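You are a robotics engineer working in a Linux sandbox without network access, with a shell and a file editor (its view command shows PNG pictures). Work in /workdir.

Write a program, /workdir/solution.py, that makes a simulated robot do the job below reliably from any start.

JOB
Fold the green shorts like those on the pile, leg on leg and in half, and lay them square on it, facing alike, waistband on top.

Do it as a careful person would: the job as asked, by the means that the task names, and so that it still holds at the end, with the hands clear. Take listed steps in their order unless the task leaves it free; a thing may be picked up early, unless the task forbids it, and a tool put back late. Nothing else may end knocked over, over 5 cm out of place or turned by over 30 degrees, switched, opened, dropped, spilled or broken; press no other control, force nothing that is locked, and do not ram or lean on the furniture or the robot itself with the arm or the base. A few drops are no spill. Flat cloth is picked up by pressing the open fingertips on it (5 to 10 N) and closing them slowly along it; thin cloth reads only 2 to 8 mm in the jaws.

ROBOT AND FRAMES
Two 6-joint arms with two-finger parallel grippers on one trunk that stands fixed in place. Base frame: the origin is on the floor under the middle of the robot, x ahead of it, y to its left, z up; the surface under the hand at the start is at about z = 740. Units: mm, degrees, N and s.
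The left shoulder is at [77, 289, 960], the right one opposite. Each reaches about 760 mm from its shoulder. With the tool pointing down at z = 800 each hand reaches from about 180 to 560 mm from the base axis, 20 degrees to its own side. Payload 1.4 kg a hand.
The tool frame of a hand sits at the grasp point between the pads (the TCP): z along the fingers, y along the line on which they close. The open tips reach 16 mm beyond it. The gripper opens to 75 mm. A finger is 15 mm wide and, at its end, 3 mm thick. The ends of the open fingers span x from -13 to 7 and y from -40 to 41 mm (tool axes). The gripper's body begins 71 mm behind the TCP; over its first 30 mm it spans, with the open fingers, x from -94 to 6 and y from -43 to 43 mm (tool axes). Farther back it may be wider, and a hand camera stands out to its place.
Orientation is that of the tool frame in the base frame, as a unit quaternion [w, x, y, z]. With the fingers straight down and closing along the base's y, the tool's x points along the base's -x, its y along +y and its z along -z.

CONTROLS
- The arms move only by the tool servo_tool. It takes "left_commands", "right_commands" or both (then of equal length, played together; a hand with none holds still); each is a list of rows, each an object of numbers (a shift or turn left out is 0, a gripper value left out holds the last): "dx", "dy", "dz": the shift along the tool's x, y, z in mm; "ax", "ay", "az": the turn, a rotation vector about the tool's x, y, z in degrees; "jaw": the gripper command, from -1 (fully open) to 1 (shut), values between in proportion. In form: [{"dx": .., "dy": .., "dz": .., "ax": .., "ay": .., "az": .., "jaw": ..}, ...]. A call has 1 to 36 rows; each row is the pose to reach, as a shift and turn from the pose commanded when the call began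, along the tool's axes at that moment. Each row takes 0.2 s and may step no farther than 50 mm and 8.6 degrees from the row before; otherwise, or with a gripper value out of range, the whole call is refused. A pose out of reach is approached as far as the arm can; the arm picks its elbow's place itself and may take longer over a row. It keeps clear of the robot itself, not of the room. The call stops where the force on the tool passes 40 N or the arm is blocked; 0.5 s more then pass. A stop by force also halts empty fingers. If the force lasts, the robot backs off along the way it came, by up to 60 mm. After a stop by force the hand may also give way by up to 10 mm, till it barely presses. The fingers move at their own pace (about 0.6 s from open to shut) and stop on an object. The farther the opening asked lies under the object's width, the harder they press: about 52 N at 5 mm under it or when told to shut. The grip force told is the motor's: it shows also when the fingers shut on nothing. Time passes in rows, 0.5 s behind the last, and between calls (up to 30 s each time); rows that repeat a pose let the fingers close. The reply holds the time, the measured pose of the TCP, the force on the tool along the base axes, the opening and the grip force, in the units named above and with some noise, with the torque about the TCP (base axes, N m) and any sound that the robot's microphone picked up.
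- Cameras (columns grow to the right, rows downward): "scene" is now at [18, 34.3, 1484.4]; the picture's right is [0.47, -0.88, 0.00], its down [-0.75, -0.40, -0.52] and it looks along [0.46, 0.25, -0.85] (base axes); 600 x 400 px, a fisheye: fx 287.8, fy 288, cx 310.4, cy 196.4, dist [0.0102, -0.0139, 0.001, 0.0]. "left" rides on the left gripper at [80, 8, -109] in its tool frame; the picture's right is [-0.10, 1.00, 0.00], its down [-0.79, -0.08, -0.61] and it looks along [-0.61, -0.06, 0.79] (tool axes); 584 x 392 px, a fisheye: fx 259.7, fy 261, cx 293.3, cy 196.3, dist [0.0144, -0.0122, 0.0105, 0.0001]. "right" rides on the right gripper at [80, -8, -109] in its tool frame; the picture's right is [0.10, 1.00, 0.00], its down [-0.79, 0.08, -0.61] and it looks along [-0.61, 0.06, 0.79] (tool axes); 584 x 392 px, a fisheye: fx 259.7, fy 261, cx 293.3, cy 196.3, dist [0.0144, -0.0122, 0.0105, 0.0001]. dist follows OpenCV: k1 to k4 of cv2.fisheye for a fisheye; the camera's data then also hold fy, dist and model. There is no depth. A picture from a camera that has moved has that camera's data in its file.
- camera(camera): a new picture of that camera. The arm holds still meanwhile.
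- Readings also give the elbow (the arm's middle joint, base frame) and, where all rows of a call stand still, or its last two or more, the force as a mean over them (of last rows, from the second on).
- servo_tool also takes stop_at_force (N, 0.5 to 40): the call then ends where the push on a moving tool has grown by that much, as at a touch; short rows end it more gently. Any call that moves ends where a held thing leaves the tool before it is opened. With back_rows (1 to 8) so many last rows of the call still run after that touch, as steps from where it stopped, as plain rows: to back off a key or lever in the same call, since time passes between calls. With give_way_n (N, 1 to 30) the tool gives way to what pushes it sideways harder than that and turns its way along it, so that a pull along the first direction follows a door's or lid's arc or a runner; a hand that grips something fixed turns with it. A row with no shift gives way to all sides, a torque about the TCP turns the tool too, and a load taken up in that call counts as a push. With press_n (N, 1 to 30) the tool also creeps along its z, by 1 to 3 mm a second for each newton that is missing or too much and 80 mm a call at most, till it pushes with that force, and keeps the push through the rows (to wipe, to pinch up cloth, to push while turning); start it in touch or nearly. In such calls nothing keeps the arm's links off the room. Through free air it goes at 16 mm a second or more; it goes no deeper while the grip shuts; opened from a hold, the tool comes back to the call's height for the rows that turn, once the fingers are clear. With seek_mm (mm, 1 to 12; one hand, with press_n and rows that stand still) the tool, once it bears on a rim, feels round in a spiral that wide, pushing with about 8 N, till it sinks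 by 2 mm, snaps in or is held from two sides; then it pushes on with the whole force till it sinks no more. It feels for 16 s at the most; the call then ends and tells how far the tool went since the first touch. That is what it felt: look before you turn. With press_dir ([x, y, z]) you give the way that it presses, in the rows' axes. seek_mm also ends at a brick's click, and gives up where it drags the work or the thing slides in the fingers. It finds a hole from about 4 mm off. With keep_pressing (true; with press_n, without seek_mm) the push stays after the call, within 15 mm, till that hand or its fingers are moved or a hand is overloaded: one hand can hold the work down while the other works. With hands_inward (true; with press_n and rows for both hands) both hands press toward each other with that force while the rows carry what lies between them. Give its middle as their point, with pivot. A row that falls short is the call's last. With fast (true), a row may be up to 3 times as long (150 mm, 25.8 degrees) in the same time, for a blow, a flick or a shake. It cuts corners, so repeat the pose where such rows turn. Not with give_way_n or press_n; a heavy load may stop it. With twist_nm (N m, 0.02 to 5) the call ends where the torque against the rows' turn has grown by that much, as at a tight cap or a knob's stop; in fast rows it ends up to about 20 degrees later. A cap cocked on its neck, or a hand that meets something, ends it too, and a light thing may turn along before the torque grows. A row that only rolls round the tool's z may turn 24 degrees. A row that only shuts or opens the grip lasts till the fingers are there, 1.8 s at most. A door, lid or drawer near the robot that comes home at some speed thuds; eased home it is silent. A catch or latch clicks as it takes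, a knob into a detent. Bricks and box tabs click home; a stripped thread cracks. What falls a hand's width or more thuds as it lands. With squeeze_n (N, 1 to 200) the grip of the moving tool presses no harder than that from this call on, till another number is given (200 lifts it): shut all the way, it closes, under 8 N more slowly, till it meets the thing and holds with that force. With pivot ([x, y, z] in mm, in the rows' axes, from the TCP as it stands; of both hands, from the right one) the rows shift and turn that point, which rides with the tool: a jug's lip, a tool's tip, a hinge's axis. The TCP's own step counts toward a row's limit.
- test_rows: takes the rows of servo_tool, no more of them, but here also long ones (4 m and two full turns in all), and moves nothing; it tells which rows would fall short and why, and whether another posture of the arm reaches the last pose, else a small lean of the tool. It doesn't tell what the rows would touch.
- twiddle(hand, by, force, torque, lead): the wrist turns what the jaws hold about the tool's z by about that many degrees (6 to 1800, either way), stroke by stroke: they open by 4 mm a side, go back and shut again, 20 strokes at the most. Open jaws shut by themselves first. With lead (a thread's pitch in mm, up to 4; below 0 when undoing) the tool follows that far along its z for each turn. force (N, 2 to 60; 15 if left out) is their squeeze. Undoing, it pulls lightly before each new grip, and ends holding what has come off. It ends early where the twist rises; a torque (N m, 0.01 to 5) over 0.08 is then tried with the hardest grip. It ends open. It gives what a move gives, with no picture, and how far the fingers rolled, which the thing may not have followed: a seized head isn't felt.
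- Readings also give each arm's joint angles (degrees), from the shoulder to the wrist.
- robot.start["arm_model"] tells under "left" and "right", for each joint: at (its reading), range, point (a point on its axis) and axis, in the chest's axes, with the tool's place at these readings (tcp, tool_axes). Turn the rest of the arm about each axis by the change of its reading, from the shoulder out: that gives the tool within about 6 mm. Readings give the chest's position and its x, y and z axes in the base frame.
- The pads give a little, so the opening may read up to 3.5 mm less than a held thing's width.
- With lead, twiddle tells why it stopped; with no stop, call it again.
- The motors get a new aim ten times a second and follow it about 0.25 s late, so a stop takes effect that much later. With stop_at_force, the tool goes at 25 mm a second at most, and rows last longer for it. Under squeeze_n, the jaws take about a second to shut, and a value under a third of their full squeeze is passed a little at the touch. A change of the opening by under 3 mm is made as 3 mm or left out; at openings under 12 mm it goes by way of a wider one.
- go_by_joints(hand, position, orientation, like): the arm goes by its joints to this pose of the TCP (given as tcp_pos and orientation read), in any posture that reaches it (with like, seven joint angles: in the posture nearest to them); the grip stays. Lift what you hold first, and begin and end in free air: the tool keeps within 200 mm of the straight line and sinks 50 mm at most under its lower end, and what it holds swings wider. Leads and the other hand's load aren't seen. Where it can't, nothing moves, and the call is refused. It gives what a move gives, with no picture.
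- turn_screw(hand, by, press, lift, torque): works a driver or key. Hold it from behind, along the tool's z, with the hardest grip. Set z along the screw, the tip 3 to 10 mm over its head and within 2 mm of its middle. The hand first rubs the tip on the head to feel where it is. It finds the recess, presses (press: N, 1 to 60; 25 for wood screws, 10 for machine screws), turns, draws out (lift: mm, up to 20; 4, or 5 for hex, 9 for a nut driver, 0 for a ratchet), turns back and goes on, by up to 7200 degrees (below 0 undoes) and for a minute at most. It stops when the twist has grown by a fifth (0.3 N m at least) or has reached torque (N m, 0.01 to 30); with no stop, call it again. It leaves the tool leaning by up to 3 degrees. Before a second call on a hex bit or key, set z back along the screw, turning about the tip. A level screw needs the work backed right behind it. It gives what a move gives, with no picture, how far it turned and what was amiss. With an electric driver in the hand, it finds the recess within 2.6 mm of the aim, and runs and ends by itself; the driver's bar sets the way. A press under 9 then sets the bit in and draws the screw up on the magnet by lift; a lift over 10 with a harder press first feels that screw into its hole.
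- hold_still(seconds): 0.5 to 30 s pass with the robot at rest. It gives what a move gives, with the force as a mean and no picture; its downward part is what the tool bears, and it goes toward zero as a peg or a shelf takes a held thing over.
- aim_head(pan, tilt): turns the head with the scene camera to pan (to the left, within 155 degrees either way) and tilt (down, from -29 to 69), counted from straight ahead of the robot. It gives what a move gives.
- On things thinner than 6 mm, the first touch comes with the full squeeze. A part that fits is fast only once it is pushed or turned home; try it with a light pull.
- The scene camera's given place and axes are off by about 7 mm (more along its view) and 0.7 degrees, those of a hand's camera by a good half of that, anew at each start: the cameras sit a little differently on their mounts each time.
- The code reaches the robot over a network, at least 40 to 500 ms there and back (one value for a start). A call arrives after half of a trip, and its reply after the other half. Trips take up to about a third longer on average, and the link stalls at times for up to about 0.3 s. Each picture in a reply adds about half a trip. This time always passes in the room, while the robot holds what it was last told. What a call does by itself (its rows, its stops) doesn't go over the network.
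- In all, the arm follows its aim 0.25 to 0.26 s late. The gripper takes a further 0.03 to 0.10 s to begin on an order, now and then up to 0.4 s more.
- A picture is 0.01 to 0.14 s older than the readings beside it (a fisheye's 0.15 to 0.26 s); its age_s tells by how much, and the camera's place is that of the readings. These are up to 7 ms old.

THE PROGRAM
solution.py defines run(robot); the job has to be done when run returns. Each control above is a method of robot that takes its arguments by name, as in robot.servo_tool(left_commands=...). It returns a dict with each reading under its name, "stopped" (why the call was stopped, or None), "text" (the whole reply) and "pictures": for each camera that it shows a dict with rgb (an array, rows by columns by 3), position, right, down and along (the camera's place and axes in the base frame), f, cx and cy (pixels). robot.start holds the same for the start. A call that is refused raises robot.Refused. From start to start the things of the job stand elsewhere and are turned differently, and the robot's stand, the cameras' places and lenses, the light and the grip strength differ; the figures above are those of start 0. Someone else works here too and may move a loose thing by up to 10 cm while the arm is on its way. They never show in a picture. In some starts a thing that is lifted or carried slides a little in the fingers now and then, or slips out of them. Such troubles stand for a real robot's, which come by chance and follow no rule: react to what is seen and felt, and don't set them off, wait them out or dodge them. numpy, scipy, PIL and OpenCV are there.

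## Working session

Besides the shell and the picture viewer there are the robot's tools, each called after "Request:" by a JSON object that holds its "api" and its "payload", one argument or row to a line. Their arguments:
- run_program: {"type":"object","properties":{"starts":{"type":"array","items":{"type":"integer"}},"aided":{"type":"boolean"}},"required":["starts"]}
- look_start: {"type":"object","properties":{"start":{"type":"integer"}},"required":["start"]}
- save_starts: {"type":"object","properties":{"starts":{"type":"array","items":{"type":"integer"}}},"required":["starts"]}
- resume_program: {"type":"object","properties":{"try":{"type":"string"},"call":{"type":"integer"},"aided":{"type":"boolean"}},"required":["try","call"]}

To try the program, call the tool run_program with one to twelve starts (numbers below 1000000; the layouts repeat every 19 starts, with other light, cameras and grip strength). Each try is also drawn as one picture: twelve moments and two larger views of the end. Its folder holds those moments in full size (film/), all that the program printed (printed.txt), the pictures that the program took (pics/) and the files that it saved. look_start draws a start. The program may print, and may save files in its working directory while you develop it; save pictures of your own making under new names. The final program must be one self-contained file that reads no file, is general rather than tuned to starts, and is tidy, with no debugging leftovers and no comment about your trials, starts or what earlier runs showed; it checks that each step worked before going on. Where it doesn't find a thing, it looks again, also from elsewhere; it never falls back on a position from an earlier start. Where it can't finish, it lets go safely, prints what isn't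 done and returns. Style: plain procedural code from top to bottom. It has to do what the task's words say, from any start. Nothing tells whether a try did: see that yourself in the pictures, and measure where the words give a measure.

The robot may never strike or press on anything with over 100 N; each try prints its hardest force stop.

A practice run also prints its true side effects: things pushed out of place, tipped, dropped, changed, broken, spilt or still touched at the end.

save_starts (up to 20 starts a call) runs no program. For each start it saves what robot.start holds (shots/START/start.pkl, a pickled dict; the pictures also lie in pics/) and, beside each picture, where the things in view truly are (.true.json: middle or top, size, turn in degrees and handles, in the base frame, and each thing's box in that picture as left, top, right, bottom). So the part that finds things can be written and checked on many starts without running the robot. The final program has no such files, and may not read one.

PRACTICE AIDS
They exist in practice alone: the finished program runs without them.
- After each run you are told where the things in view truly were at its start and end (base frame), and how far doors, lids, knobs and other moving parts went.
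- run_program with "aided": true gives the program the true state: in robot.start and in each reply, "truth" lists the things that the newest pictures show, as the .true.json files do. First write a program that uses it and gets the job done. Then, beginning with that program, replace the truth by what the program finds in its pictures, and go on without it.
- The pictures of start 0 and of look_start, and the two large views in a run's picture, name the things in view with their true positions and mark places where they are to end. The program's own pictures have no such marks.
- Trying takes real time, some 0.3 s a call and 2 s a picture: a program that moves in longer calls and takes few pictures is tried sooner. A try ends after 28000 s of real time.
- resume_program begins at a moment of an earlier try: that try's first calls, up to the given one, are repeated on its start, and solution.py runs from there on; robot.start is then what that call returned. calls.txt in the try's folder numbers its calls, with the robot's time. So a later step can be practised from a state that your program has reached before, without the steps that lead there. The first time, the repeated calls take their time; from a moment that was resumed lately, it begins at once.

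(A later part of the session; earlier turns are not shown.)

```bash
cd /workdir && cat src/c_move.py
```

```text
# ---------------------------------------------------------------- arms

def tool(yaw, lean=0., side=0.):
    """Fingers down and closing across the heading yaw, tipped toward it by lean and to its left by side."""
    angles = np.stack(np.broadcast_arrays(yaw, -np.asarray(lean), side), -1)
    return Rotation.from_euler("ZYX", angles, degrees=True).as_matrix() @ DOWN


def arm(hand, tips, turns):
    """For each pose of the fingertips: joint angles (nan out of reach), points on the joints' axes, and the axes."""
    x, z = turns[..., 0], turns[..., 2]
    wrist = tips - (166.3 + TIP) * z - 44 * x
    azimuth = np.arctan2(*(wrist - FOOT[hand]).T[1::-1])
    out = np.stack([np.cos(azimuth), np.sin(azimuth), 0 * azimuth], 1)
    hinge = np.cross(UP, out)
    pitch = np.arctan2((z * out).sum(1), -z[:, 2])
    link = np.sin(pitch)[:, None] * out - np.cos(pitch)[:, None] * UP
    shoulder, knuckle = FOOT[hand] + 20 * out, wrist - 74 * link
    far, high = ((knuckle - shoulder) * out).sum(1), (knuckle - shoulder)[:, 2]
    span, upper, fore = np.hypot(far, high), 264., 252.24
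    with np.errstate(invalid="ignore"):
        q2 = np.pi / 2 - np.arctan2(high, far) - np.arccos((upper ** 2 + span ** 2 - fore ** 2) / (2 * upper * span))
        q3 = np.radians(193.76) - np.arccos((upper ** 2 + fore ** 2 - span ** 2) / (2 * upper * fore))
    elbow = shoulder + upper * (np.sin(q2)[:, None] * out + np.cos(q2)[:, None] * UP)
    swivel = np.cross(hinge, link)
    angles = [azimuth * (-1 if hand == "left" else 1), q2, q3, np.pi - pitch - q2 - q3,
              np.pi / 2 + np.arcsin(np.clip((z * hinge).sum(1), -1, 1)),
              -np.arctan2((x * np.cross(z, swivel)).sum(1), (x * swivel).sum(1))]
    return (np.degrees(np.stack(angles, 1)), np.stack([FOOT[hand] + 0 * out, shoulder, elbow, knuckle, wrist, wrist], 1),
            np.stack([UP + 0 * out, hinge, hinge, hinge, swivel, z], 1))


def reach(hand, tip, yaw, lean=0., side=0., free=(25, 60, 30)):
    """The pose (fingertips, orientation) in reach and clear of the plate and table that is nearest to the one asked."""
    grid = np.stack(np.meshgrid(*[np.linspace(-f, f, 2 * int(f / 2.5) + 1) for f in free]), -1).reshape(-1, 3)
    turns = tool(*(grid + [yaw, lean, side]).T)
    tip = np.asarray(tip, float)
    angles = arm(hand, tip, turns)[0]
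    fault = np.nan_to_num(np.maximum(JOINT_RANGE[:, 0] - angles, angles - JOINT_RANGE[:, 1]), nan=300).clip(0).sum(1)
    for part, room in (((80, 0, -125), 50), ((-44, 0, -116), 70), ((-44, 0, -186), 60)):
        x, y, z = (tip + turns @ np.array(part, float)).T
        outside = np.stack([x - PLATE["front"] + 4, abs(y) - PLATE["side"] - 14, abs(z - PLATE["top"] + 38) - 33], 1)
        fault += (room - np.linalg.norm(outside.clip(0), axis=1)).clip(0) + (TABLE + 38 - z).clip(0)
    return tip, turns[np.argmin(10 * fault + ((grid / np.maximum(free, 1)) ** 2).sum(1))]


def raised(pose, height):
    return pose[0] + height * UP, pose[1]


def pushing(hand, pose, force):
    """The command with which the soft arm pushes down with this force when it rests at the pose."""
    tip, turn = pose
    _, (points,), (axes,) = arm(hand, tip, turn[None])
    give = np.nan_to_num((axes * np.cross(tip - points, -force * UP)).sum(1)) / JOINT_STIFFNESS
    return tip + give @ np.nan_to_num(np.cross(axes, tip - points)), Rotation.from_rotvec(give @ axes).as_matrix() @ turn


def read(hand):
    """The measured pose of a hand's fingertips."""
    w, x, y, z = state["reading"][hand + "_orientation"]
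    turn = Rotation.from_quat([x, y, z, w]).as_matrix()
    return np.array(state["reading"][hand + "_tcp_pos"]) + TIP * turn[:, 2], turn


def holds(hand):
    return 1.5 < state["reading"][hand + "_width"] < 25


def move(ways, step=30., jaw=None, **options):
    """Takes the hands together through their lists of poses. Returns whether they got through."""
    ways = {hand: [state["aim"][hand], *way] for hand, way in ways.items()}
    poses = {hand: [] for hand in ways}
    for legs in zip(*[zip(way, way[1:]) for way in ways.values()]):
        turns = [Rotation.from_matrix(a[1].T @ b[1]).as_rotvec() for a, b in legs]
        count = int(max(1, *[np.ceil(np.linalg.norm(b[0] - a[0]) / step) for a, b in legs],
                        *[np.ceil(np.degrees(np.linalg.norm(turn)) / 8) for turn in turns]))
        for hand, (a, b), turn in zip(ways, legs, turns):
            poses[hand] += [(a[0] + f * (b[0] - a[0]), a[1] @ Rotation.from_rotvec(f * turn).as_matrix())
                            for f in np.arange(1, count + 1) / count]
    while any(poses.values()):
        commands = {}
        for hand in ways:
            tip0, turn0 = state["aim"][hand]
            rows = commands[hand + "_commands"] = []
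            for tip, turn in poses[hand][:36]:
                shift = turn0.T @ (tip - TIP * turn[:, 2] - tip0 + TIP * turn0[:, 2])
                twist = Rotation.from_matrix(turn0.T @ turn).as_rotvec(degrees=True)
                rows.append(dict(zip(("dx", "dy", "dz", "ax", "ay", "az"), map(float, [*shift, *twist]))))
                if jaw is not None:
                    rows[-1]["jaw"] = float(1 - 2 * jaw / 75)
        reply = state["reading"] = state["robot"].servo_tool(**commands, **options)
        if reply["stopped"] or "out of reach" in reply["text"]:
            state["aim"].update({hand: read(hand) for hand in ways})
            return False
        for hand in ways:
            state["aim"][hand], poses[hand] = poses[hand][:36][-1], poses[hand][36:]
    return True


def set_jaws(hands, opening):
    move({hand: [state["aim"][hand]] for hand in hands}, jaw=opening, squeeze_n=45)


def swing(poses, jaw=None):
    """Takes empty hands to these poses, each on an arc round its arm's foot."""
    ways = {}
    for hand, pose in poses.items():
        ends = []
        for tip, turn in (state["aim"][hand], pose):
            azimuth = heading_of(tip - FOOT[hand])
            ends.append((np.array([azimuth, np.linalg.norm((tip - FOOT[hand])[:2]), tip[2]]), tool(azimuth).T @ turn))
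        (start, first), (end, last) = ends
        twist = Rotation.from_matrix(first.T @ last).as_rotvec()
        count = int(abs(end[0] - start[0]) / 12) + 1
        ways[hand] = [(place((FOOT[hand], azimuth), radius, 0, z), tool(azimuth) @ first @ Rotation.from_rotvec(f * twist).as_matrix())
                      for f in np.linspace(0, 1, count + 1)[1:] for azimuth, radius, z in [start + f * (end - start)]]
    count = max(map(len, ways.values()))
    if not move({hand: way + way[-1:] * (count - len(way)) for hand, way in ways.items()}, step=48, jaw=jaw):
        raise Failed("an arm was held up on its way")


def park(*hands):
    """Swings the hands, opened, out of the head camera's view."""
    swing({hand: (np.array([90., s * 590, 1000.]), tool(s * 75.)) for hand, s in zip(HANDS, (1, -1)) if hand in hands}, jaw=75)


def look(camera):
    return remounted(state["robot"].camera(camera=camera)["pictures"][camera], state["mount"][camera])


def calibrate(hand):
    """Finds how the camera of an open hand sits, unless that is known."""
    if not state["mount"][hand].any():
        error = hand_error(look(hand), read(hand))
        state["mount"][hand] = np.zeros(6) if error is None else error


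def press(poses, opening, force=9):
    """Presses open fingertips on the cloth and rolls each hand till both tips bear. Returns the levelled poses."""
    poses = dict(poses)
    move({hand: [(tip + 30 * UP + 12 * unit(heading_of(tip - FOOT[hand]) + 90), turn), (tip + 25 * UP, turn)]
          for hand, (tip, turn) in poses.items()}, step=45, jaw=opening)
    stride, last = dict.fromkeys(poses, 3.), dict.fromkeys(poses, 0.)
    for _ in range(5):
        move({hand: [pushing(hand, pose, force)] for hand, pose in poses.items()}, step=15)
        level = True
        for hand, (tip, turn) in poses.items():
            moment = read(hand)[1][:, 0] @ state["reading"][hand + "_moment"]
            share = np.clip(moment / (max(state["reading"][hand + "_force"][2], 4) * opening / 2000), -1, 1)
            if abs(share) > 0.5 and stride[hand] > 1:
                stride[hand] /= 2 if share * last[hand] < 0 else 1
                poses[hand] = tip, turn @ Rotation.from_euler("x", share * stride[hand], degrees=True).as_matrix()
                level, last[hand] = False, share
        if level:
            break
    return poses


def lift_off(poses):
    move({hand: [pose, raised(pose, 35)] for hand, pose in poses.items()}, step=45)


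def shut(poses):
    """Shuts pressed fingertips and takes the pressure off the table."""
    set_jaws(poses, 0)
    move({hand: [pose] for hand, pose in poses.items()})


def pinch(poses, opening, miss_of, within):
    """Pinches up the cloth at the poses; miss_of(hand) tells by how much pressed fingertips miss their spot."""
    for attempt in range(4):
        poses = press(poses, opening)
        misses = {hand: miss_of(hand) for hand in poses}
        if attempt == 3 or max(map(np.linalg.norm, misses.values())) < within:
            break
        lift_off(poses)
        poses = {hand: (tip + misses[hand], turn) for hand, (tip, turn) in poses.items()}
    shut(poses)
    return all(map(holds, poses))


def let_go(sweeps):
    """Opens the hands, which lie on a fold, and draws each out of it along its sweep and up."""
    set_jaws(sweeps, 36)
    aims = {hand: state["aim"][hand] for hand in sweeps}
    move({hand: [(tip + sweeps[hand], turn), (tip + sweeps[hand] + 90 * UP, turn)] for hand, (tip, turn) in aims.items()})
```

```bash
cd /workdir && cat src/d_steps.py
```

```text
# ---------------------------------------------------------------- the job

def find(measure, name):
    """Measures something in the head camera's picture; where that fails, looks again with the head turned."""
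    found = measure(look("scene"))
    if found is None:
        for pan, tilt in ((-20, 60), (20, 60), (0, 66)):
            state["reading"] = state["robot"].aim_head(pan=pan, tilt=tilt)
            found = measure(look("scene"))
            if found is not None:
                break
        state["reading"] = state["robot"].aim_head(pan=0, tilt=58)
    if found is None:
        raise Failed(f"{name} could not be made out")
    return found


def pile_in(pic):
    rgb = pic["rgb"].astype(np.float32)
    points = on_plane(pic, rim(pile_mask(pic), rgb[..., 2] - rgb[..., 0], 0.25), TABLE + PIECE + 2)
    if len(points) < 100:
        return None
    frame, length, width = box_of(points, 0, 45)
    return {"frame": frame, "length": length, "width": width} if 200 < length < 350 and 230 < width < 400 else None


def leg_on_leg_in(pic):
    points = on_plane(pic, green_rim(pic), TABLE + 13)
    if len(points) < 100:
        return None
    frame = waist_corner(points[points[:, 0] > points[:, 0].max() - 300], 8, 25)
    along, across = own(frame, points)
    return {"frame": frame, "outline": points, "length": -np.percentile(along, 5), "width": -np.percentile(across[along < -380], 1)}


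def get_ready():
    state["reading"] = state["robot"].aim_head(pan=0, tilt=58)
    park(*HANDS)
    state["mount"]["scene"] = head_error(look("scene"))


def bring_within_reach():
    """Draws the open shorts sideways by a hip till the left arm will reach their waist. Returns them as they lie then."""
    for _ in range(4):
        shorts = find(open_shorts, "the open shorts")
        heading = shorts["frame"][1]
        y = place((shorts["waist"], heading), min(HEM_X - shorts["hem"][0], 0), 0)[1]
        if 25 < y < 190 and shorts["hem"][1] < 190:
            return shorts
        side = 1 if y <= 25 else -1
        tip = place(shorts["frame"], -0.52 * shorts["length"], side * 0.36 * shorts["width"], TABLE + 2)
        shift = np.clip(side * (85 - y), 45, 170) * unit(heading + side * 90)
        hand = "left" if side > 0 else "right"
        start, end = (reach(hand, point, 0, free=(40, 45, 0)) for point in (tip, tip + shift))
        swing({hand: raised(start, 60)}, jaw=0)
        move({hand: [raised(start, 20), pushing(hand, start, 5), pushing(hand, end, 5)]}, step=20)
        lift_off({hand: (read(hand)[0], end[1])})
        park(hand)
    raise Failed("the shorts could not be brought within reach")


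def take_hems(shorts):
    """Draws the legs together with the right hand's fingertips and pinches up both at their inner edges."""
    heading = shorts["frame"][1]
    pose = reach("right", shorts["hem"] + 2 * UP, heading, free=(12, 50, 0))
    swing({"right": raised(pose, 70)})
    calibrate("right")
    slit = slit_near(look("right"), (shorts["hem"] + 6 * UP, heading))
    if slit is None or np.hypot(*slit[:2]) > 32 or abs(slit[2] - shorts["gap"]) > 15:
        return False
    for _ in range(9):
        pose = press({"right": pose}, 75)["right"]
        slit = slit_near(look("right"), (read("right")[0], heading))
        if slit is None:
            break
        along, across, gap = slit
        if gap < 8 and abs(across) < 3 and abs(along) < 12:
            shut({"right": pose})
            if state["reading"]["right_width"] > 3:
                return True
            set_jaws(["right"], 30)
        elif gap >= 8 and abs(across) + gap / 2 < 34 and abs(along) < 20:
            set_jaws(["right"], 75 - min(gap - 3, 56))
        lift_off({"right": pose})
        pose = place((pose[0], heading), along if abs(along) > 6 else 0, across, pose[0][2]), pose[1]
    lift_off({"right": pose})
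    return False


def check_grips(hands, what):
    if not all(map(holds, hands)):
        raise Failed(f"the shorts slipped from the fingers {what}")


def fold_leg_on_leg():
    """Lifts the shorts by their centre line, at the hem and the waist, and lays them down to the left."""
    for _ in range(3):
        shorts = bring_within_reach()
        if take_hems(shorts):
            break
        park("right")
    else:
        raise Failed("the hems could not be pinched up")
    heading = shorts["frame"][1]
    start = read("right")[0] * [1, 1, 0]
    hem = place((start, heading), min(HEM_X - start[0], 0), 0, 0)
    move({"right": [reach("right", point + (TABLE + 45) * UP, heading, -5, side) for point, side in ((start, 10), (hem, 38))]}, step=25)
    hem = read("right")[0] * [1, 1, 0]

    def seam_miss(hand):
        return (seam_offset(look(hand), (read(hand)[0], heading)) or 0.) * unit(heading + 90)

    waist = reach("left", shorts["waist"] + (hem - start) @ unit(heading) * unit(heading) + 2 * UP, heading, free=(12, 50, 0))
    swing({"left": raised(waist, 70)})
    calibrate("left")
    if not pinch({"left": waist}, 50, seam_miss, 3):
        raise Failed("the waist could not be pinched up")
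    waist = read("left")[0] * [1, 1, 0]
    span = np.linalg.norm(waist - hem) - 10

    def carry(stations, step):
        """Each station: the waist's grip, the centre line's heading, the hem's height, and how both hands tip sideways."""
        ways = {"left": [], "right": []}
        for tip, line, height, left_side, right_side in stations:
            ways["left"].append(reach("left", tip, min(line, 12), 30, left_side))
            ways["right"].append(reach("right", place((np.array(tip), line), -span, 0, height), min(line, 12), -8, right_side))
        move(ways, step)

    line, top = heading_of(waist - hem), np.array([622., 22., 0.])
    carry([(waist + 800 * UP - 6 * unit(line), line, 830, 0, 38),
           (0.7 * waist + 0.3 * top + 900 * UP, 0.7 * line + 4, 930, 0, 35),
           (top + 990 * UP, 13, 1035, 0, 25)], 35)
    check_grips(HANDS, "as they were lifted")
    carry([((620, 27, 960), 14, 1025, -30, 15), ((620, 55, 920), 14, 1005, -35, 15), ((620, 148, 895), 15, 975, -35, 15),
           ((620, 222, 835), 11.5, 865, -35, 15), ((618, 305, 765), 10, 765, -30, 15)], 25)
    set_jaws(HANDS, 36)
    waist, hem = (state["aim"][hand][0] + 33 * unit(100) for hand in HANDS)
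    move({"left": [reach("left", waist, 9, 30, -25), reach("left", waist + 85 * UP, 9, 30, -10)],
          "right": [reach("right", hem, 9, -8, 15), reach("right", hem + 85 * UP + 10 * unit(-80), 9, -8, 20)]}, step=25)
    park(*HANDS)


def spread_legs(width):
    """Holds the seat and swings the legs back out till the garment is this wide."""
    for attempt in range(3):
        folded = find(leg_on_leg_in, "the shorts, folded leg on leg")
        frame, lack = folded["frame"], width - folded["width"]
        if abs(lack) < 10 or attempt == 2:
            return folded
        hold = reach("left", place(frame, -225, -60, TABLE + 3), frame[1] - 90, 8, free=(12, 50, 0))
        tip, turn = reach("right", place(frame, 72 - folded["length"], 70 - folded["width"], TABLE + 3), 20, 0, 8, free=(40, 45, 20))
        swing({"left": raised(hold, 80), "right": (tip + 80 * UP, turn)})
        move({"left": [raised(hold, 35)]}, jaw=70)
        move({"right": [(tip + 35 * UP, turn)]}, jaw=0)
        move({"left": [pushing("left", hold, 9)], "right": [pushing("right", (tip, turn), 5)]}, step=20)
        way, far = np.sign(lack) * unit(frame[1] - 75), 10 + abs(lack) / 1.6
        start, aim = read("right")[0], tip + 12 * way
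        for _ in range(4):
            left_to_go = far - (read("right")[0] - start) @ way
            if left_to_go < 3:
                break
            aim = aim + left_to_go * way
            move({"right": [pushing("right", (aim, turn), 5)]}, step=15)
        rest = read("right")[0], turn
        move({"right": [rest, raised(rest, 90)]})
        move({"left": [hold, raised(hold, 90)]})
        park("right", "left")


def fold_in_half(folded, length):
    """Lifts the shorts along the fold line and lays them down toward the robot, waistband on top.

    The right hand keeps its hold on the fold.
    """
    frame, heading = folded["frame"], folded["frame"][1]
    along, across = own(frame, folded["outline"])
    edges = across[abs(along + length) < 25]
    spots = {"left": place(frame, -length, np.percentile(edges, 80) - 28, TABLE + 5),
             "right": place(frame, -length, np.percentile(edges, 20) + 34, TABLE + 3)}
    poses, errors = {}, {}
    for hand, lean in (("left", 18), ("right", -18)):
        pose = reach(hand, spots[hand], heading - 90, lean, free=(12, 50, 0))
        swing({hand: raised(pose, 110)})
        move({hand: [raised(pose, 80)]}, jaw=70)
        error = tip_error(look(hand), read(hand)[0], folded["outline"])
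        errors[hand] = np.zeros(3) if error is None else error[:3]
        poses[hand] = pose[0] - errors[hand] * [1, 1, 0], pose[1]

    def miss(hand):
        look(hand)
        off = spots[hand] - read(hand)[0] - errors[hand]
        return off @ unit(heading) * unit(heading) + 0.6 * off @ unit(heading + 90) * unit(heading + 90)

    if not pinch(poses, 70, miss, 4.5):
        raise Failed("the fold could not be pinched up")
    left, right = (read(hand)[0] * [1, 1, 0] for hand in HANDS)
    span = np.linalg.norm(left - right)

    def carry(stations, step):
        """Each station: the left grip, the garment's heading, the hands' tip sideways, their leans and their slack."""
        ways = {"left": [], "right": []}
        for tip, line, side, left_lean, right_lean, pull in stations:
            ways["left"].append(reach("left", tip, line - 90, left_lean, side))
            ways["right"].append(reach("right", np.array(tip) + (span + pull) * unit(line - 90), line - 90, right_lean, side))
        move(ways, step)

    line = heading_of(left - right) - 90
    carry([(left + 830 * UP, line, 0, 18, -15, 5), (left + [0, -8, 930], line + 1, 0, 16, -8, 10),
           (left + [30, -28, 1040], line + 4, 15, 14, 0, 15), ((570, 150, 1045), 18, 35, 12, 6, 18)], 35)
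    check_grips(HANDS, "as they were lifted")
    carry([((560, 147, 1015), 18, 35, 12, 6, 18), ((495, 126, 945), 18, 35, 12, 6, 18), ((375, 87, 888), 18, 30, 12, 6, 18),
           ((315, 67, 830), 18, 20, 18, -3, 18), ((250, 47, 768), 18, 10, 18, -3, 18)], 25)
    let_go({"left": 22 * unit(198) + 8 * unit(108)})
    park("left")
    check_grips(["right"], "as they were laid down")


def bundle_in(pic, guess, z):
    """The folded shorts' frame at the corner between their crease and their fold, and their length."""
    points = on_plane(pic, green_rim(pic), z)
    if len(points) < 80:
        return None
    frame = waist_corner(points, guess, 25)
    along, across = own(frame, points)
    fold = along[(across < -25) & (across > -130) & (along < -150)]
    if len(fold) < 8:
        return None
    return (place(frame, np.median(fold), 0, 0), frame[1]), -np.median(fold)


def tow_path(tip, heading, steering, distance):
    """Where the grip and the heading go when the bundle trails a grip that is pulled off its diagonal by these angles."""
    path, stride = [], distance / len(steering) / 3
    for angle in steering:
        for _ in range(3):
            tip = tip + stride * unit(heading + TOW_DIAGONAL + angle)
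            heading = heading + np.degrees(stride * np.sin(np.radians(angle)) / TOW_ARM)
        path.append((tip, heading))
    return path


def tow_plan(tip, heading, goal, goal_heading):
    """The path that brings the grip to its goal with the bundle turned right, steering least at the end."""
    count = int(np.clip(np.linalg.norm(goal - tip) / 30, 1, 14))
    farthest = max(560, np.linalg.norm((goal - FOOT["right"])[:2]))

    def misfit(v):
        path = tow_path(tip, heading, v[:-1], v[-1])
        beyond = [max(0, np.linalg.norm((p - FOOT["right"])[:2]) - farthest) for p, _ in path]
        middle = place(path[-1], 130, 100) - place((goal, goal_heading), 130, 100)
        return [*middle[:2], 2.5 * (path[-1][1] - goal_heading), *v[:-1] * np.linspace(0.03, 0.1, count), *np.diff(v[:-1]) * 0.04, *beyond]

    v = least_squares(misfit, [*np.zeros(count), np.linalg.norm(goal - tip) + 1], x_scale=[10] * count + [50],
                      bounds=([-55] * count + [0], [58] * count + [2000])).x
    return tow_path(tip, heading, v[:-1], v[-1]), v[-1]


def lay_on_pile(pile, width):
    """Draws the folded shorts by their corner onto the pile, steering by the head camera."""
    heading, left_to_go, length, lag = 18., 1000., None, np.zeros(3)
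    for _ in range(14):
        z = TABLE + 8 + 2 * PIECE * np.clip(1.1 - left_to_go / 200, 0, 1)
        frame, seen_length = find(lambda pic: bundle_in(pic, heading, z), "the folded shorts")
        length = length or seen_length
        tip = read("right")[0] * [1, 1, 0]
        corner = place(pile["frame"], -length / 2, width / 2, 0), pile["frame"][1]
        path, distance = tow_plan(tip, frame[1], place(corner, *own(frame, tip), 0), corner[1])
        if distance < 7:
            break
        count = int(np.ceil(len(path) / 4))
        way = []
        for i, (point, heading) in enumerate(path[:count]):
            left_to_go = distance * (1 - (i + 1) / len(path))
            height = TABLE + 2 * PIECE + 25 + 35 * np.clip(left_to_go / 120, 0, 1)
            way.append(reach("right", point + height * UP + lag, heading - 90, 0, 25))
        move({"right": way})
        check_grips(["right"], "on their way to the pile")
        lag = np.clip(state["aim"]["right"][0] - read("right")[0], -20, 20)
    move({"right": [reach("right", state["aim"]["right"][0], heading - 90, 0, 12)]})
    let_go({"right": 22 * unit(heading + 180)})
    park("right")


def run(robot):
    state.update(robot=robot, reading=robot.start, mount={camera: np.zeros(6) for camera in (*HANDS, "scene")})
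    state["aim"] = {hand: read(hand) for hand in HANDS}
    try:
        get_ready()
        fold_leg_on_leg()
        folded = spread_legs(308)
        pile = find(pile_in, "the pile")
        fold_in_half(folded, pile["length"] + 4)
        lay_on_pile(pile, 310)
        look("scene")
    except (Failed, robot.Refused) as trouble:
        print("Not done:", trouble)
```

```bash
cd /workdir && cat dev/build.py dev/ld.py dev/sc.py dev/hz.py dev/last.py dev/x2.py; ls dev runs | head -150
```

```text
# build.py [final | RUN CALL EXP] : builds solution.py
import sys,glob,pickle,re
src=''.join(open(f).read() for f in sorted(glob.glob('src/*.py')))
if sys.argv[1:2]!=['final']:
    stages=[n for n in ('get_ready','take_hems','fold_leg_on_leg','spread_legs','fold_in_half','lay_on_pile','check_result','nudge') if f'def {n}(' in src]
    traced=[n for n in ('head_error','hand_error','open_shorts','slit_near','seam_offset','leg_on_leg_in','pile_in','tip_error','bundle_in','tow_plan','pile_shift','misfit_on') if f'def {n}(' in src]
    src+=f'\nSTAGES={stages}\nTRACED={traced}\nRESUME=None\n'
    if len(sys.argv)==2:
        src+=open(f'dev/{sys.argv[1]}.py').read()
    if len(sys.argv)>3:
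        m=pickle.load(open(f'runs/{sys.argv[1]}/marks.pkl','rb'))[int(sys.argv[2])]
        print('resume before',m[0])
        src+=f'RESUME=({sys.argv[2]},{m[1]!r})\n'+open(f'dev/{sys.argv[3]}.py').read()
    src+=open('dev/tail.py').read()
open('solution.py','w').write(src)
compile(src,'solution.py','exec')
import glob,pickle,sys
exec(''.join(open(f).read() for f in sorted(glob.glob('src/*.py'))))
exec(open('dev/plot.py').read())
np.set_printoptions(suppress=True, precision=1, linewidth=200)
def load(run):
    out=[]
    with open(f'runs/{run}/log.pkl','rb') as f:
        while True:
            try: out.append(pickle.load(f))
            except EOFError: return out
def pic_of(r): return remounted(r['pic'],r['mount'])
# sc.py RUN [ncols] [i j k..] : rectified head pictures of a run
exec(open('dev/ld.py').read())
L=load(sys.argv[1]); n=int(sys.argv[2]); idx=[int(a) for a in sys.argv[3:]] or [i for i,r in enumerate(L) if r['cam']=='scene'][1:]
ims=[]
for i in idx:
    r=L[i]
    if r['cam']=='scene':
        wide=r['stage'] in ('lay_on_pile','check_result','nudge')
        im,px=canvas(pic_of(r),748,150,850,*((-850,250) if wide else (-400,500)),(1100 if wide else 900)/(1900//n))
    else: im=cv2.resize(r['pic']['rgb'][...,::-1],None,fx=1900//n/584,fy=1900//n/584)
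    cv2.putText(im,f"#{i} c{r['n']} {r['stage']}",(4,14),0,0.5,(0,0,255),1); ims.append(im)
sheet(ims,n)
# hz.py RUN ncols idx.. : zoom on the fingertips in hand pictures
exec(open('dev/ld.py').read())
ims=[]
for run in sys.argv[1].split(','):
    L=load(run)
    for i in [int(a) for a in sys.argv[3:]] or [i for i,r in enumerate(L) if r['cam']!='scene']:
        r=L[i]; n=int(sys.argv[2]); w=1900//n
        im=cv2.resize(r['pic']['rgb'][50:290,175:415,::-1],(w,w),interpolation=cv2.INTER_CUBIC)
        im=(255*(im/255.)**0.7).astype(np.uint8)
        cv2.putText(im,f"{run[:3]} #{i} w={r['reading'][r['cam']+'_width']}",(4,14),0,0.5,(0,0,255),1); ims.append(im)
sheet(ims,n)
# last.py RUNPREFIX stage ncols x0 x1 y0 y1 [which]: one head picture of every start of a run
exec(open('dev/ld.py').read())
ims=[]; n=int(sys.argv[3]); box=list(map(float,sys.argv[4:8])); k=int(sys.argv[8]) if len(sys.argv)>8 else -1
for pre in sys.argv[1].split(','):
  for d in sorted(glob.glob(f'runs/{pre}*')):
    L=[r for r in load(d[5:]) if r['cam']=='scene' and (sys.argv[2]=='-' or r['stage']==sys.argv[2])]
    if not L: continue
    r=L[k]; im,px=canvas(pic_of(r),750,*box,(box[3]-box[2])/(1900//n))
    im=np.clip(im*(215/np.percentile(im,90)),0,255).astype(np.uint8)
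    for t in r['truth'] or []:
        if 'own_corners' in t:
            for c,col in zip([*t['own_corners'],t['neck']],[(255,0,0),(0,0,255),(0,0,255),(255,0,0),(0,255,255)]): cv2.circle(im,px(c),3,col,1,cv2.LINE_AA)
    cv2.putText(im,d[5:],(4,14),0,0.5,(0,0,255),1); ims.append(im)
sheet(ims,n)
def run(robot):
    state.update(robot=robot, reading=robot.start, mount={camera: np.zeros(6) for camera in (*HANDS, "scene")})
    state["aim"] = {hand: read(hand) for hand in HANDS}
    try:
        get_ready()
        fold_leg_on_leg()
        find(leg_on_leg_in,"x")
    except (Failed, robot.Refused) as trouble:
        print("Not done:", trouble)
dev:
a.png
b.png
build.py
c.png
cal.pkl
cal.py
col.py
e1.py
e10.py
e11.py
e12.py
e13.py
e14.py
e15.py
e16.py
e17.py
e18.py
e19.py
e2.py
e20.py
e21.py
e22.py
e23.py
e24.py
e3.py
e4.py
e5.py
e6.py
e7.py
e8.py
e9.py
hv.py
hz.py
kin.py
last.py
ld.py
lib0.py
lib1.py
m_right.png
m_scene.png
mk.py
montage.py
p1.py
p2.py
p3.py
p4.py
plot.py
sc.py
show.py
t.py
tail.py
top.py
tw.py
v1.py
v2.py
x1.py
x2.py

runs:
002_start1
003_start0
004_start0
005_start0
006_start17
007_start0
008_start1
008_start10
008_start11
008_start12
008_start13
008_start14
008_start2
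008_start3
008_start5
008_start7
008_start8
008_start9
009_start0
010_start0
011_start0
012_start0
013_start0
014_start0
015_start0
016_start0
017_start0
018_start0
019_start0
020_start0
021_start0
022_start0
023_start0
024_start0
025_start0
026_start0
027_start0
028_start0
029_start0
030_start0
031_start0
032_start0
033_start0
034_start0
034_start1
034_start13
034_start8
035_start0
035_start1
035_start13
035_start8
036_start8
037_start8
038_start8
039_start8
040_start8
041_start8
042_start0
042_start1
042_start13
042_start2
042_start5
042_start8
```

```bash
cd /workdir && cat dev/tail.py dev/plot.py; cat runs/042_start1/log.txt | head -80; python3 dev/last.py 042 - 3 150 850 -200 500
```

```text
# ---- development logging
import pickle as _pk, time as _tm
np.set_printoptions(suppress=True, precision=1, linewidth=200)
_LOG = []
_print = print
def print(*a):
    with open("log.txt", "a") as f: _print(*a, file=f)
    if str(a[0]).startswith(("Not done", "Done", "!")): _print(*a)
_MARKS = {}
_CALLS = [0]

class _Spy:
    def __init__(self, robot):
        self._r = robot; self.start = robot.start; self.Refused = robot.Refused; self.truth = {}
    def __getattr__(self, name):
        def call(**k):
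            t = _tm.time()
            if _CALLS[0] not in _MARKS:
                _MARKS[_CALLS[0]] = (state.get("stage"), _pk.dumps(([], {k: v for k, v in state.items() if k not in ("robot", "reading")})))
                _pk.dump(_MARKS, open("marks.pkl", "wb"))
            try:
                r = getattr(self._r, name)(**k)
            except self._r.Refused as e:
                print("   REFUSED", name, e); raise
            _CALLS[0] += 1
            if name == "camera":
                cam = k["camera"]
                _LOG.append(dict(n=_CALLS[0], stage=state.get("stage"), cam=cam, pic=r["pictures"][cam], truth=r.get("truth"), mount=state["mount"][cam].copy(),
                                 reading={a: b for a, b in state["reading"].items() if a not in ("pictures", "text", "truth", "arm_model")}))
                msg = ""
                for x in r.get("truth") or []:
                    d = {a: np.array(b).round().astype(int).tolist() for a, b in x.items() if a in ("own_corners", "neck", "top_z", "centre", "yaw")}
                    if self.truth.get(x["name"]) != d: msg += f"\n        TRUTH {x['name']} {d}"
                    self.truth[x["name"]] = d
                print(f"{_CALLS[0]:4d} look#{len(_LOG)-1} {cam}{msg}")
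                with open("log.pkl", "ab") as f: _pk.dump(_LOG[-1], f)
            elif name != "aim_head":
                hs = [h for h in HANDS if h + "_commands" in k or k.get("hand") == h]
                old, state["reading"] = state["reading"], r
                out = []
                for h in hs:
                    p, R = read(h)
                    e = Rotation.from_matrix(R @ DOWN).as_euler("ZYX", degrees=True) * [1, -1, 1]
                    out.append(f"{h[0].upper()} {p.round().astype(int)} {e.round().astype(int)} F={np.round(r[h+'_force']).astype(int)} M={R[:,0] @ r[h+'_moment']:.2f} w={r[h+'_width']} g={r[h+'_grip_force']:.0f}")
                state["reading"] = old
                odd = [l for l in r["text"].split("\n") if l and not l.startswith(("left_", "right_", "clock", "chest", "head", "left joints allow", "right joints allow"))]
                print(f"{_CALLS[0]:4d} {name[:5]} t={r['clock']} [{_tm.time()-t:.0f}s]", " | ".join(out), r["stopped"] or "", ("TEXT " + " ".join(odd)[:300]) if odd else "")
            return r
        return call

def _short(v):
    if isinstance(v, dict): return {k: _short(x) for k, x in v.items() if k not in ("outline", "rgb")}
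    if isinstance(v, (tuple, list)): return [_short(x) for x in v]
    if isinstance(v, np.ndarray) and v.size > 9: return "."
    if isinstance(v, (np.ndarray, float, np.floating)): return np.round(v, 1).tolist()
    return v

def _trace(name, stage=False):
    f = globals()[name]
    def g(*a, **k):
        if stage:
            state["stage"] = name
            _MARKS[_CALLS[0]] = (name, _pk.dumps(([x for x in a if not callable(x)], {k: v for k, v in state.items() if k not in ("robot", "reading")})))
            _pk.dump(_MARKS, open("marks.pkl", "wb"))
            print("=====", name, "after call", _CALLS[0])
        r = f(*a, **k)
        if name == "tow_plan": print("      plan from", _short(a), "dist", round(r[1]), "end", _short(r[0][-1]))
        elif not stage: print("     ", name, _short(r))
        return r
    globals()[name] = g

for _n in STAGES: _trace(_n, True)
for _n in TRACED: _trace(_n)
_run = run

def run(robot):
    spy = _Spy(robot)
    if RESUME is None:
        return _run(spy)
    _CALLS[0] = RESUME[0]
    args, saved = _pk.loads(RESUME[1])
    state.update(saved, robot=spy, reading=robot.start)
    if "left_tcp_pos" not in robot.start:
        state["reading"] = spy.hold_still(seconds=0.5)
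    try:
        resumed(*args)
    except (Failed, robot.Refused) as trouble:
        print("Not done:", trouble)


def snap(*cams):
    for c in cams: look(c)
import cv2,numpy as np
def canvas(pic,z,x0,x1,y0,y1,res=1.):
    X,Y=np.meshgrid(np.arange(x1,x0,-res),np.arange(y1,y0,-res),indexing='ij')
    uv=project(pic,np.stack([X,Y,0*X+z],-1)).astype(np.float32)
    im=cv2.remap(pic['rgb'],uv[...,0],uv[...,1],cv2.INTER_CUBIC)[...,::-1].copy()
    px=lambda q:(int(round((y1-q[1])/res)),int(round((x1-q[0])/res)))
    return im,px
def rect(im,px,frame,a0,a1,c0,c1,col):
    cv2.polylines(im,[np.array([px(place(frame,a,c)) for a,c in((a0,c0),(a0,c1),(a1,c1),(a1,c0))])],True,col,1,cv2.LINE_AA)
def sheet(ims,n,out='dev/a.png'):
    h=max(i.shape[0] for i in ims); w=max(i.shape[1] for i in ims)
    ims=[cv2.copyMakeBorder(i,0,h-i.shape[0],0,w-i.shape[1],0) for i in ims]
    while len(ims)%n: ims.append(0*ims[0])
    cv2.imwrite(out,np.vstack([np.hstack(ims[i:i+n]) for i in range(0,len(ims),n)]))cat: runs/042_start1/log.txt: No such file or directory
```

View /workdir/dev/a.png

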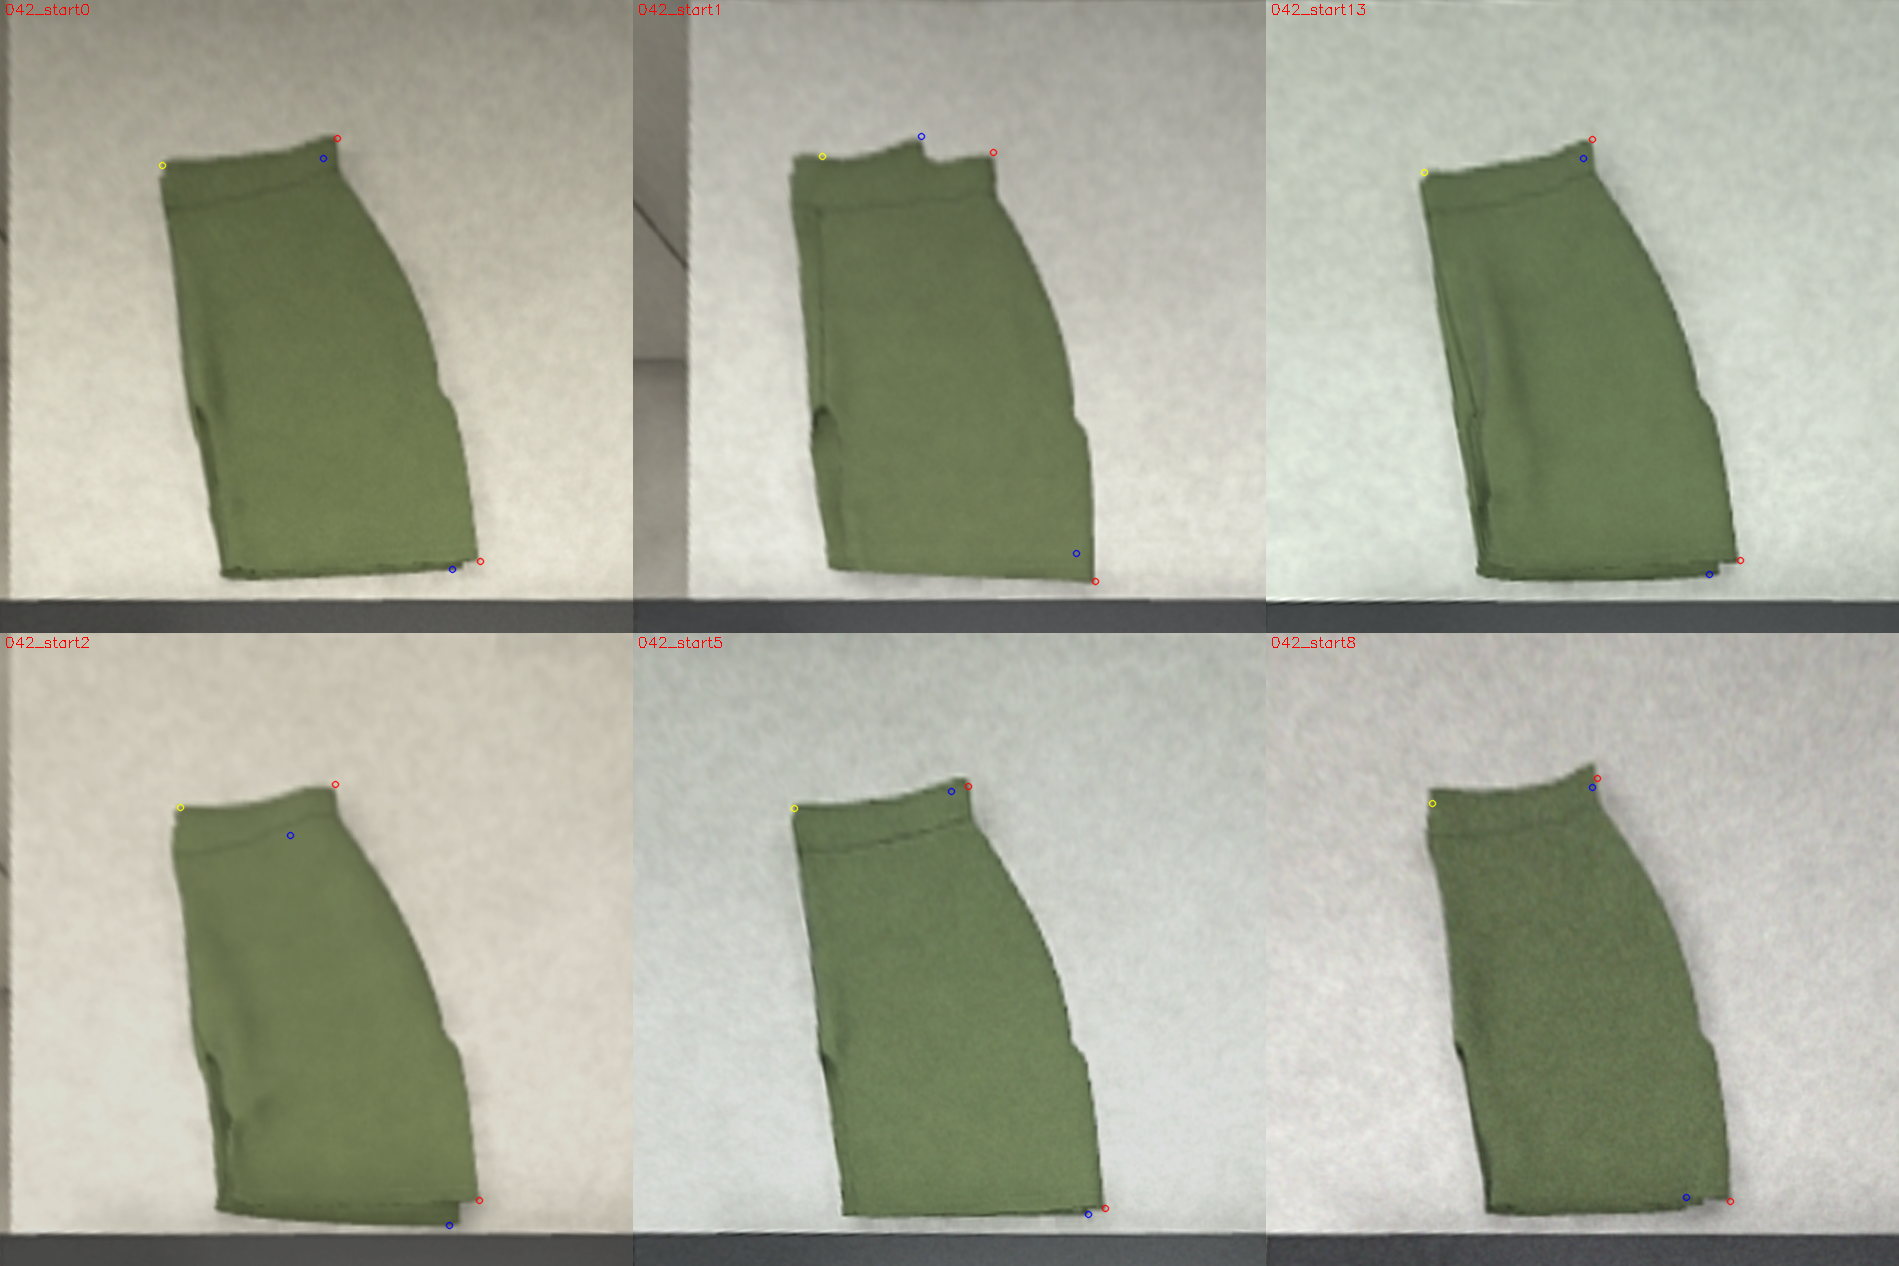

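View /workdir/start0/pics/000_scene.png

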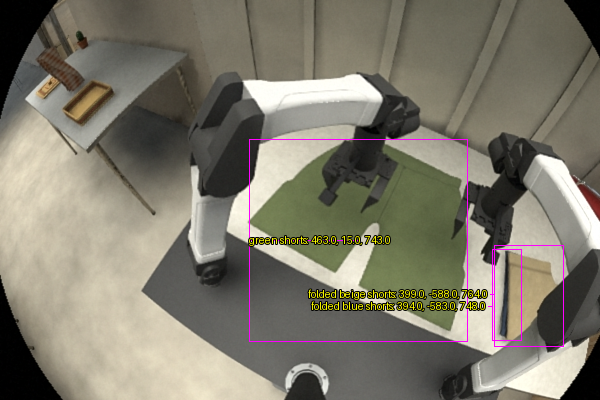

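```bash
cd /workdir && ls runs/042_start1; cat runs/042_start2/printed.txt | cut -c1-230 | head -90
```

```text
calls.txt
film
film.png
log.pkl
marks.pkl
pics
printed.txt
solution.py
===== get_ready after call 0
   2 servo t=6.0 [5s] L [ 88 593 999] [75  1  0] F=[ 0 -1  0] M=-0.04 w=75.0 g=0 | R [  92 -591  996] [-75  -1   0] F=[ 1  1 -1] M=0.04 w=75.0 g=0  
   3 look#0 scene
        TRUTH green shorts {'centre': [458, 16, 743], 'top_z': 758, 'own_corners': [[170, 288, 746], [277, -337, 746], [729, -139, 747], [663, 248, 751]], 'neck': [697, 56, 742]}
        TRUTH folded beige shorts {'centre': [407, -653, 764], 'yaw': -92}
        TRUTH folded blue shorts {'centre': [399, -652, 748], 'yaw': -95}
      head_error [-0.5, -0.1, 3.3, 0.1, -0.1, 0.7]
===== fold_leg_on_leg after call 3
   4 look#1 scene
      open_shorts {'frame': [[697.0, 54.1, 746.0], 8.5], 'length': 482.5, 'width': 629.1, 'gap': 58.3, 'hem': [272.1, -15.0, 740.0], 'waist': [642.6, 46.0, 740.0]}
===== take_hems after call 4
   5 servo t=12.5 [9s] R [271 -18 813] [ 8 -5  0] F=[-1 -2  0] M=0.01 w=75.0 g=0  
   6 look#2 right
      hand_error [1.0, 2.3, 3.0, -0.1, 0.0, 0.0]
   7 look#3 right
      slit_near [4.9, 11.5, 59.3]
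   8 servo t=14.4 [3s] R [272 -13 773] [ 8 -5  0] F=[-1 -1  1] M=0.01 w=75.0 g=0  
   9 servo t=15.8 [30s] R [272 -14 744] [ 9 -4  0] F=[ 0 -3  9] M=-0.24 w=74.9 g=0  
  10 servo t=16.8 [29s] R [273 -14 743] [ 9 -5  1] F=[ 1  1 11] M=-0.10 w=74.9 g=0  
  11 look#4 right
        TRUTH green shorts {'centre': [458, 16, 742], 'top_z': 758, 'own_corners': [[170, 289, 745], [277, -337, 745], [730, -140, 746], [663, 248, 750]], 'neck': [697, 56, 742]}
      slit_near [2.7, 8.9, 58.5]
  12 servo t=18.4 [30s] R [269 -19 767] [ 8 -6  1] F=[-2 -1  0] M=0.02 w=75.0 g=0  
  13 servo t=19.5 [6s] R [268  -7 769] [ 9 -5  2] F=[-1 -1  0] M=-0.01 w=75.0 g=0  
  14 servo t=20.9 [39s] R [273  -7 743] [ 8 -4  2] F=[-2 -1 10] M=-0.15 w=75.0 g=0  
  15 look#5 right
        TRUTH green shorts {'centre': [458, 16, 742], 'top_z': 757, 'own_corners': [[170, 289, 745], [277, -337, 744], [730, -140, 745], [663, 249, 750]], 'neck': [697, 56, 742]}
      slit_near [1.8, 2.0, 57.8]
  16 servo t=23.7 [96s] R [273  -6 743] [ 9 -4  2] F=[-1  0  9] M=0.05 w=20.5 g=1  
  17 servo t=24.9 [48s] R [266 -11 767] [ 8 -6  1] F=[ 0  0 -1] M=0.06 w=20.4 g=0  
  18 servo t=26.1 [2s] R [265  -7 766] [ 8 -6  1] F=[ 0 -1  0] M=0.03 w=74.8 g=0  
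  19 servo t=27.6 [18s] R [271  -4 744] [ 9 -4  2] F=[-1 -1  9] M=-0.14 w=74.8 g=0  
  20 look#6 right
        TRUTH green shorts {'centre': [451, 14, 742], 'top_z': 757, 'own_corners': [[157, 255, 744], [255, -308, 743], [721, -142, 745], [651, 247, 750]], 'neck': [694, 56, 742]}
      slit_near [3.3, -1.2, 4.5]
  21 servo t=31.2 [68s] R [272  -4 744] [ 8 -4  2] F=[ 0  0 11] M=0.05 w=3.5 g=56  
  22 servo t=32.1 [14s] R [270  -3 745] [ 9 -5  2] F=[ 0 -1  2] M=-0.00 w=3.5 g=55  
  23 servo t=34.2 [21s] R [260  -5 779] [ 8 -7 36] F=[0 0 0] M=0.13 w=3.5 g=56  
  24 servo t=40.1 [57s] L [631  42 817] [ 9 38 -1] F=[-4  2  0] M=0.08 w=75.0 g=0  
  25 look#7 left
        TRUTH green shorts {'centre': [432, 10, 746], 'top_z': 799, 'own_corners': [[137, 209, 745], [217, -266, 751], [695, -146, 745], [626, 236, 753]], 'neck': [681, 53, 742]}
      hand_error [1.0, -1.9, 6.4, 0.0, 0.0, -0.1]
  26 servo t=41.6 [11s] L [631  43 777] [ 8 38  0] F=[-4  3  1] M=0.01 w=50.0 g=0  
  27 servo t=43.8 [16s] L [626  45 746] [ 7 35  1] F=[-7  3 13] M=0.20 w=49.9 g=0  
  28 servo t=44.8 [6s] L [627  45 746] [ 7 36  0] F=[ 0 -1 15] M=0.02 w=49.8 g=0  
  29 look#8 left
        TRUTH green shorts {'centre': [433, 10, 746], 'top_z': 799, 'own_corners': [[137, 208, 746], [216, -265, 752], [695, -148, 745], [626, 236, 753]], 'neck': [681, 51, 742]}
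      seam_offset -27.0
  30 servo t=46.6 [9s] L [626  48 759] [ 7 36  0] F=[ 2 -1 -1] M=0.01 w=50.0 g=0  
  31 servo t=47.5 [8s] L [648  31 791] [10 39 -3] F=[-1  1  1] M=0.02 w=50.0 g=0  TEXT left hand out of reach, approached as far as the arm can: row 1 (row 1: the arm is stretched; short by 3.0 mm and 0.0 degrees)
  32 servo t=49.9 [19s] L [631  28 747] [ 7 36  0] F=[ 0  3 11] M=0.07 w=49.9 g=0  
  33 look#9 left
        TRUTH green shorts {'centre': [433, 9, 746], 'top_z': 799, 'own_corners': [[137, 208, 746], [216, -265, 752], [694, -148, 745], [628, 234, 753]], 'neck': [682, 48, 742]}
      seam_offset -25.5
  34 servo t=51.7 [14s] L [633  25 751] [ 7 37  0] F=[1 1 2] M=-0.07 w=50.0 g=0  TEXT left hand out of reach, approached as far as the arm can: row 3 (row 3: the arm is stretched; short by 12.0 mm and 0.0 degrees)
  35 servo t=52.7 [11s] L [633  25 751] [ 7 37  0] F=[0 1 2] M=-0.06 w=50.0 g=0  TEXT left hand out of reach, approached as far as the arm can: row 1 (row 1: the arm is stretched; short by 34.0 mm and 2.0 degrees)
  36 servo t=53.8 [12s] L [632  25 752] [ 8 37  0] F=[2 1 1] M=-0.03 w=50.0 g=0  TEXT left hand out of reach, approached as far as the arm can: row 1 (row 1: the arm is stretched; short by 7.0 mm and 1.0 degrees)
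  37 look#10 left
        TRUTH green shorts {'centre': [433, 8, 746], 'top_z': 799, 'own_corners': [[137, 208, 746], [215, -264, 752], [694, -150, 745], [629, 231, 753]], 'neck': [682, 45, 742]}
      seam_offset 0.0
  38 servo t=56.4 [27s] L [631  21 753] [ 8 37 -1] F=[0 1 3] M=0.01 w=4.5 g=49  
  39 servo t=57.4 [10s] L [631  18 752] [ 8 37 -1] F=[0 2 3] M=0.03 w=4.4 g=49  TEXT left hand out of reach, approached as far as the arm can: row 1 (row 1: the arm is stretched; short by 9.0 mm and 0.0 degrees)
  40 servo t=60.3 [26s] L [616  20 957] [ 6 48 -3] F=[-1  0 -1] M=0.02 w=4.4 g=48 | R [ 273  -57 1026] [12 -4 25] F=[-1 -1 -4] M=-0.08 w=3.5 g=56  
  41 servo t=66.0 [43s] L [608 292 756] [ 10  28 -31] F=[-6 -2  1] M=-0.01 w=4.4 g=49 | R [263 241 770] [ 8 -5 25] F=[-4 -5  0] M=0.02 w=3.5 g=56  
  42 servo t=67.1 [10s] L [610 293 757] [  9  28 -31] F=[-2 -2  0] M=-0.00 w=36.4 g=0 | R [263 241 771] [ 8 -5 25] F=[-1 -1  1] M=0.04 w=36.5 g=0  
  43 servo t=69.4 [14s] L [605 331 822] [  8  27 -11] F=[-1  0 -1] M=-0.02 w=36.4 g=0 | R [259 264 838] [ 9  8 25] F=[-1 -1 -1] M=-0.07 w=36.5 g=0  
  44 servo t=76.6 [8s] L [100 595 998] [74 -1  1] F=[0 1 0] M=-0.01 w=75.0 g=0 | R [  90 -591  997] [-75   0   1] F=[0 0 1] M=-0.03 w=75.0 g=0  
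  45 look#11 scene
        TRUTH green shorts {'centre': [437, 160, 747], 'top_z': 772, 'own_corners': [[195, 4, 741], [223, -30, 750], [683, 129, 744], [627, 179, 741]], 'neck': [658, 301, 742]}
      leg_on_leg_in {'frame': [[652.8, 309.9, 0.0], 5.5], 'length': 481.8, 'width': 296.9}
```

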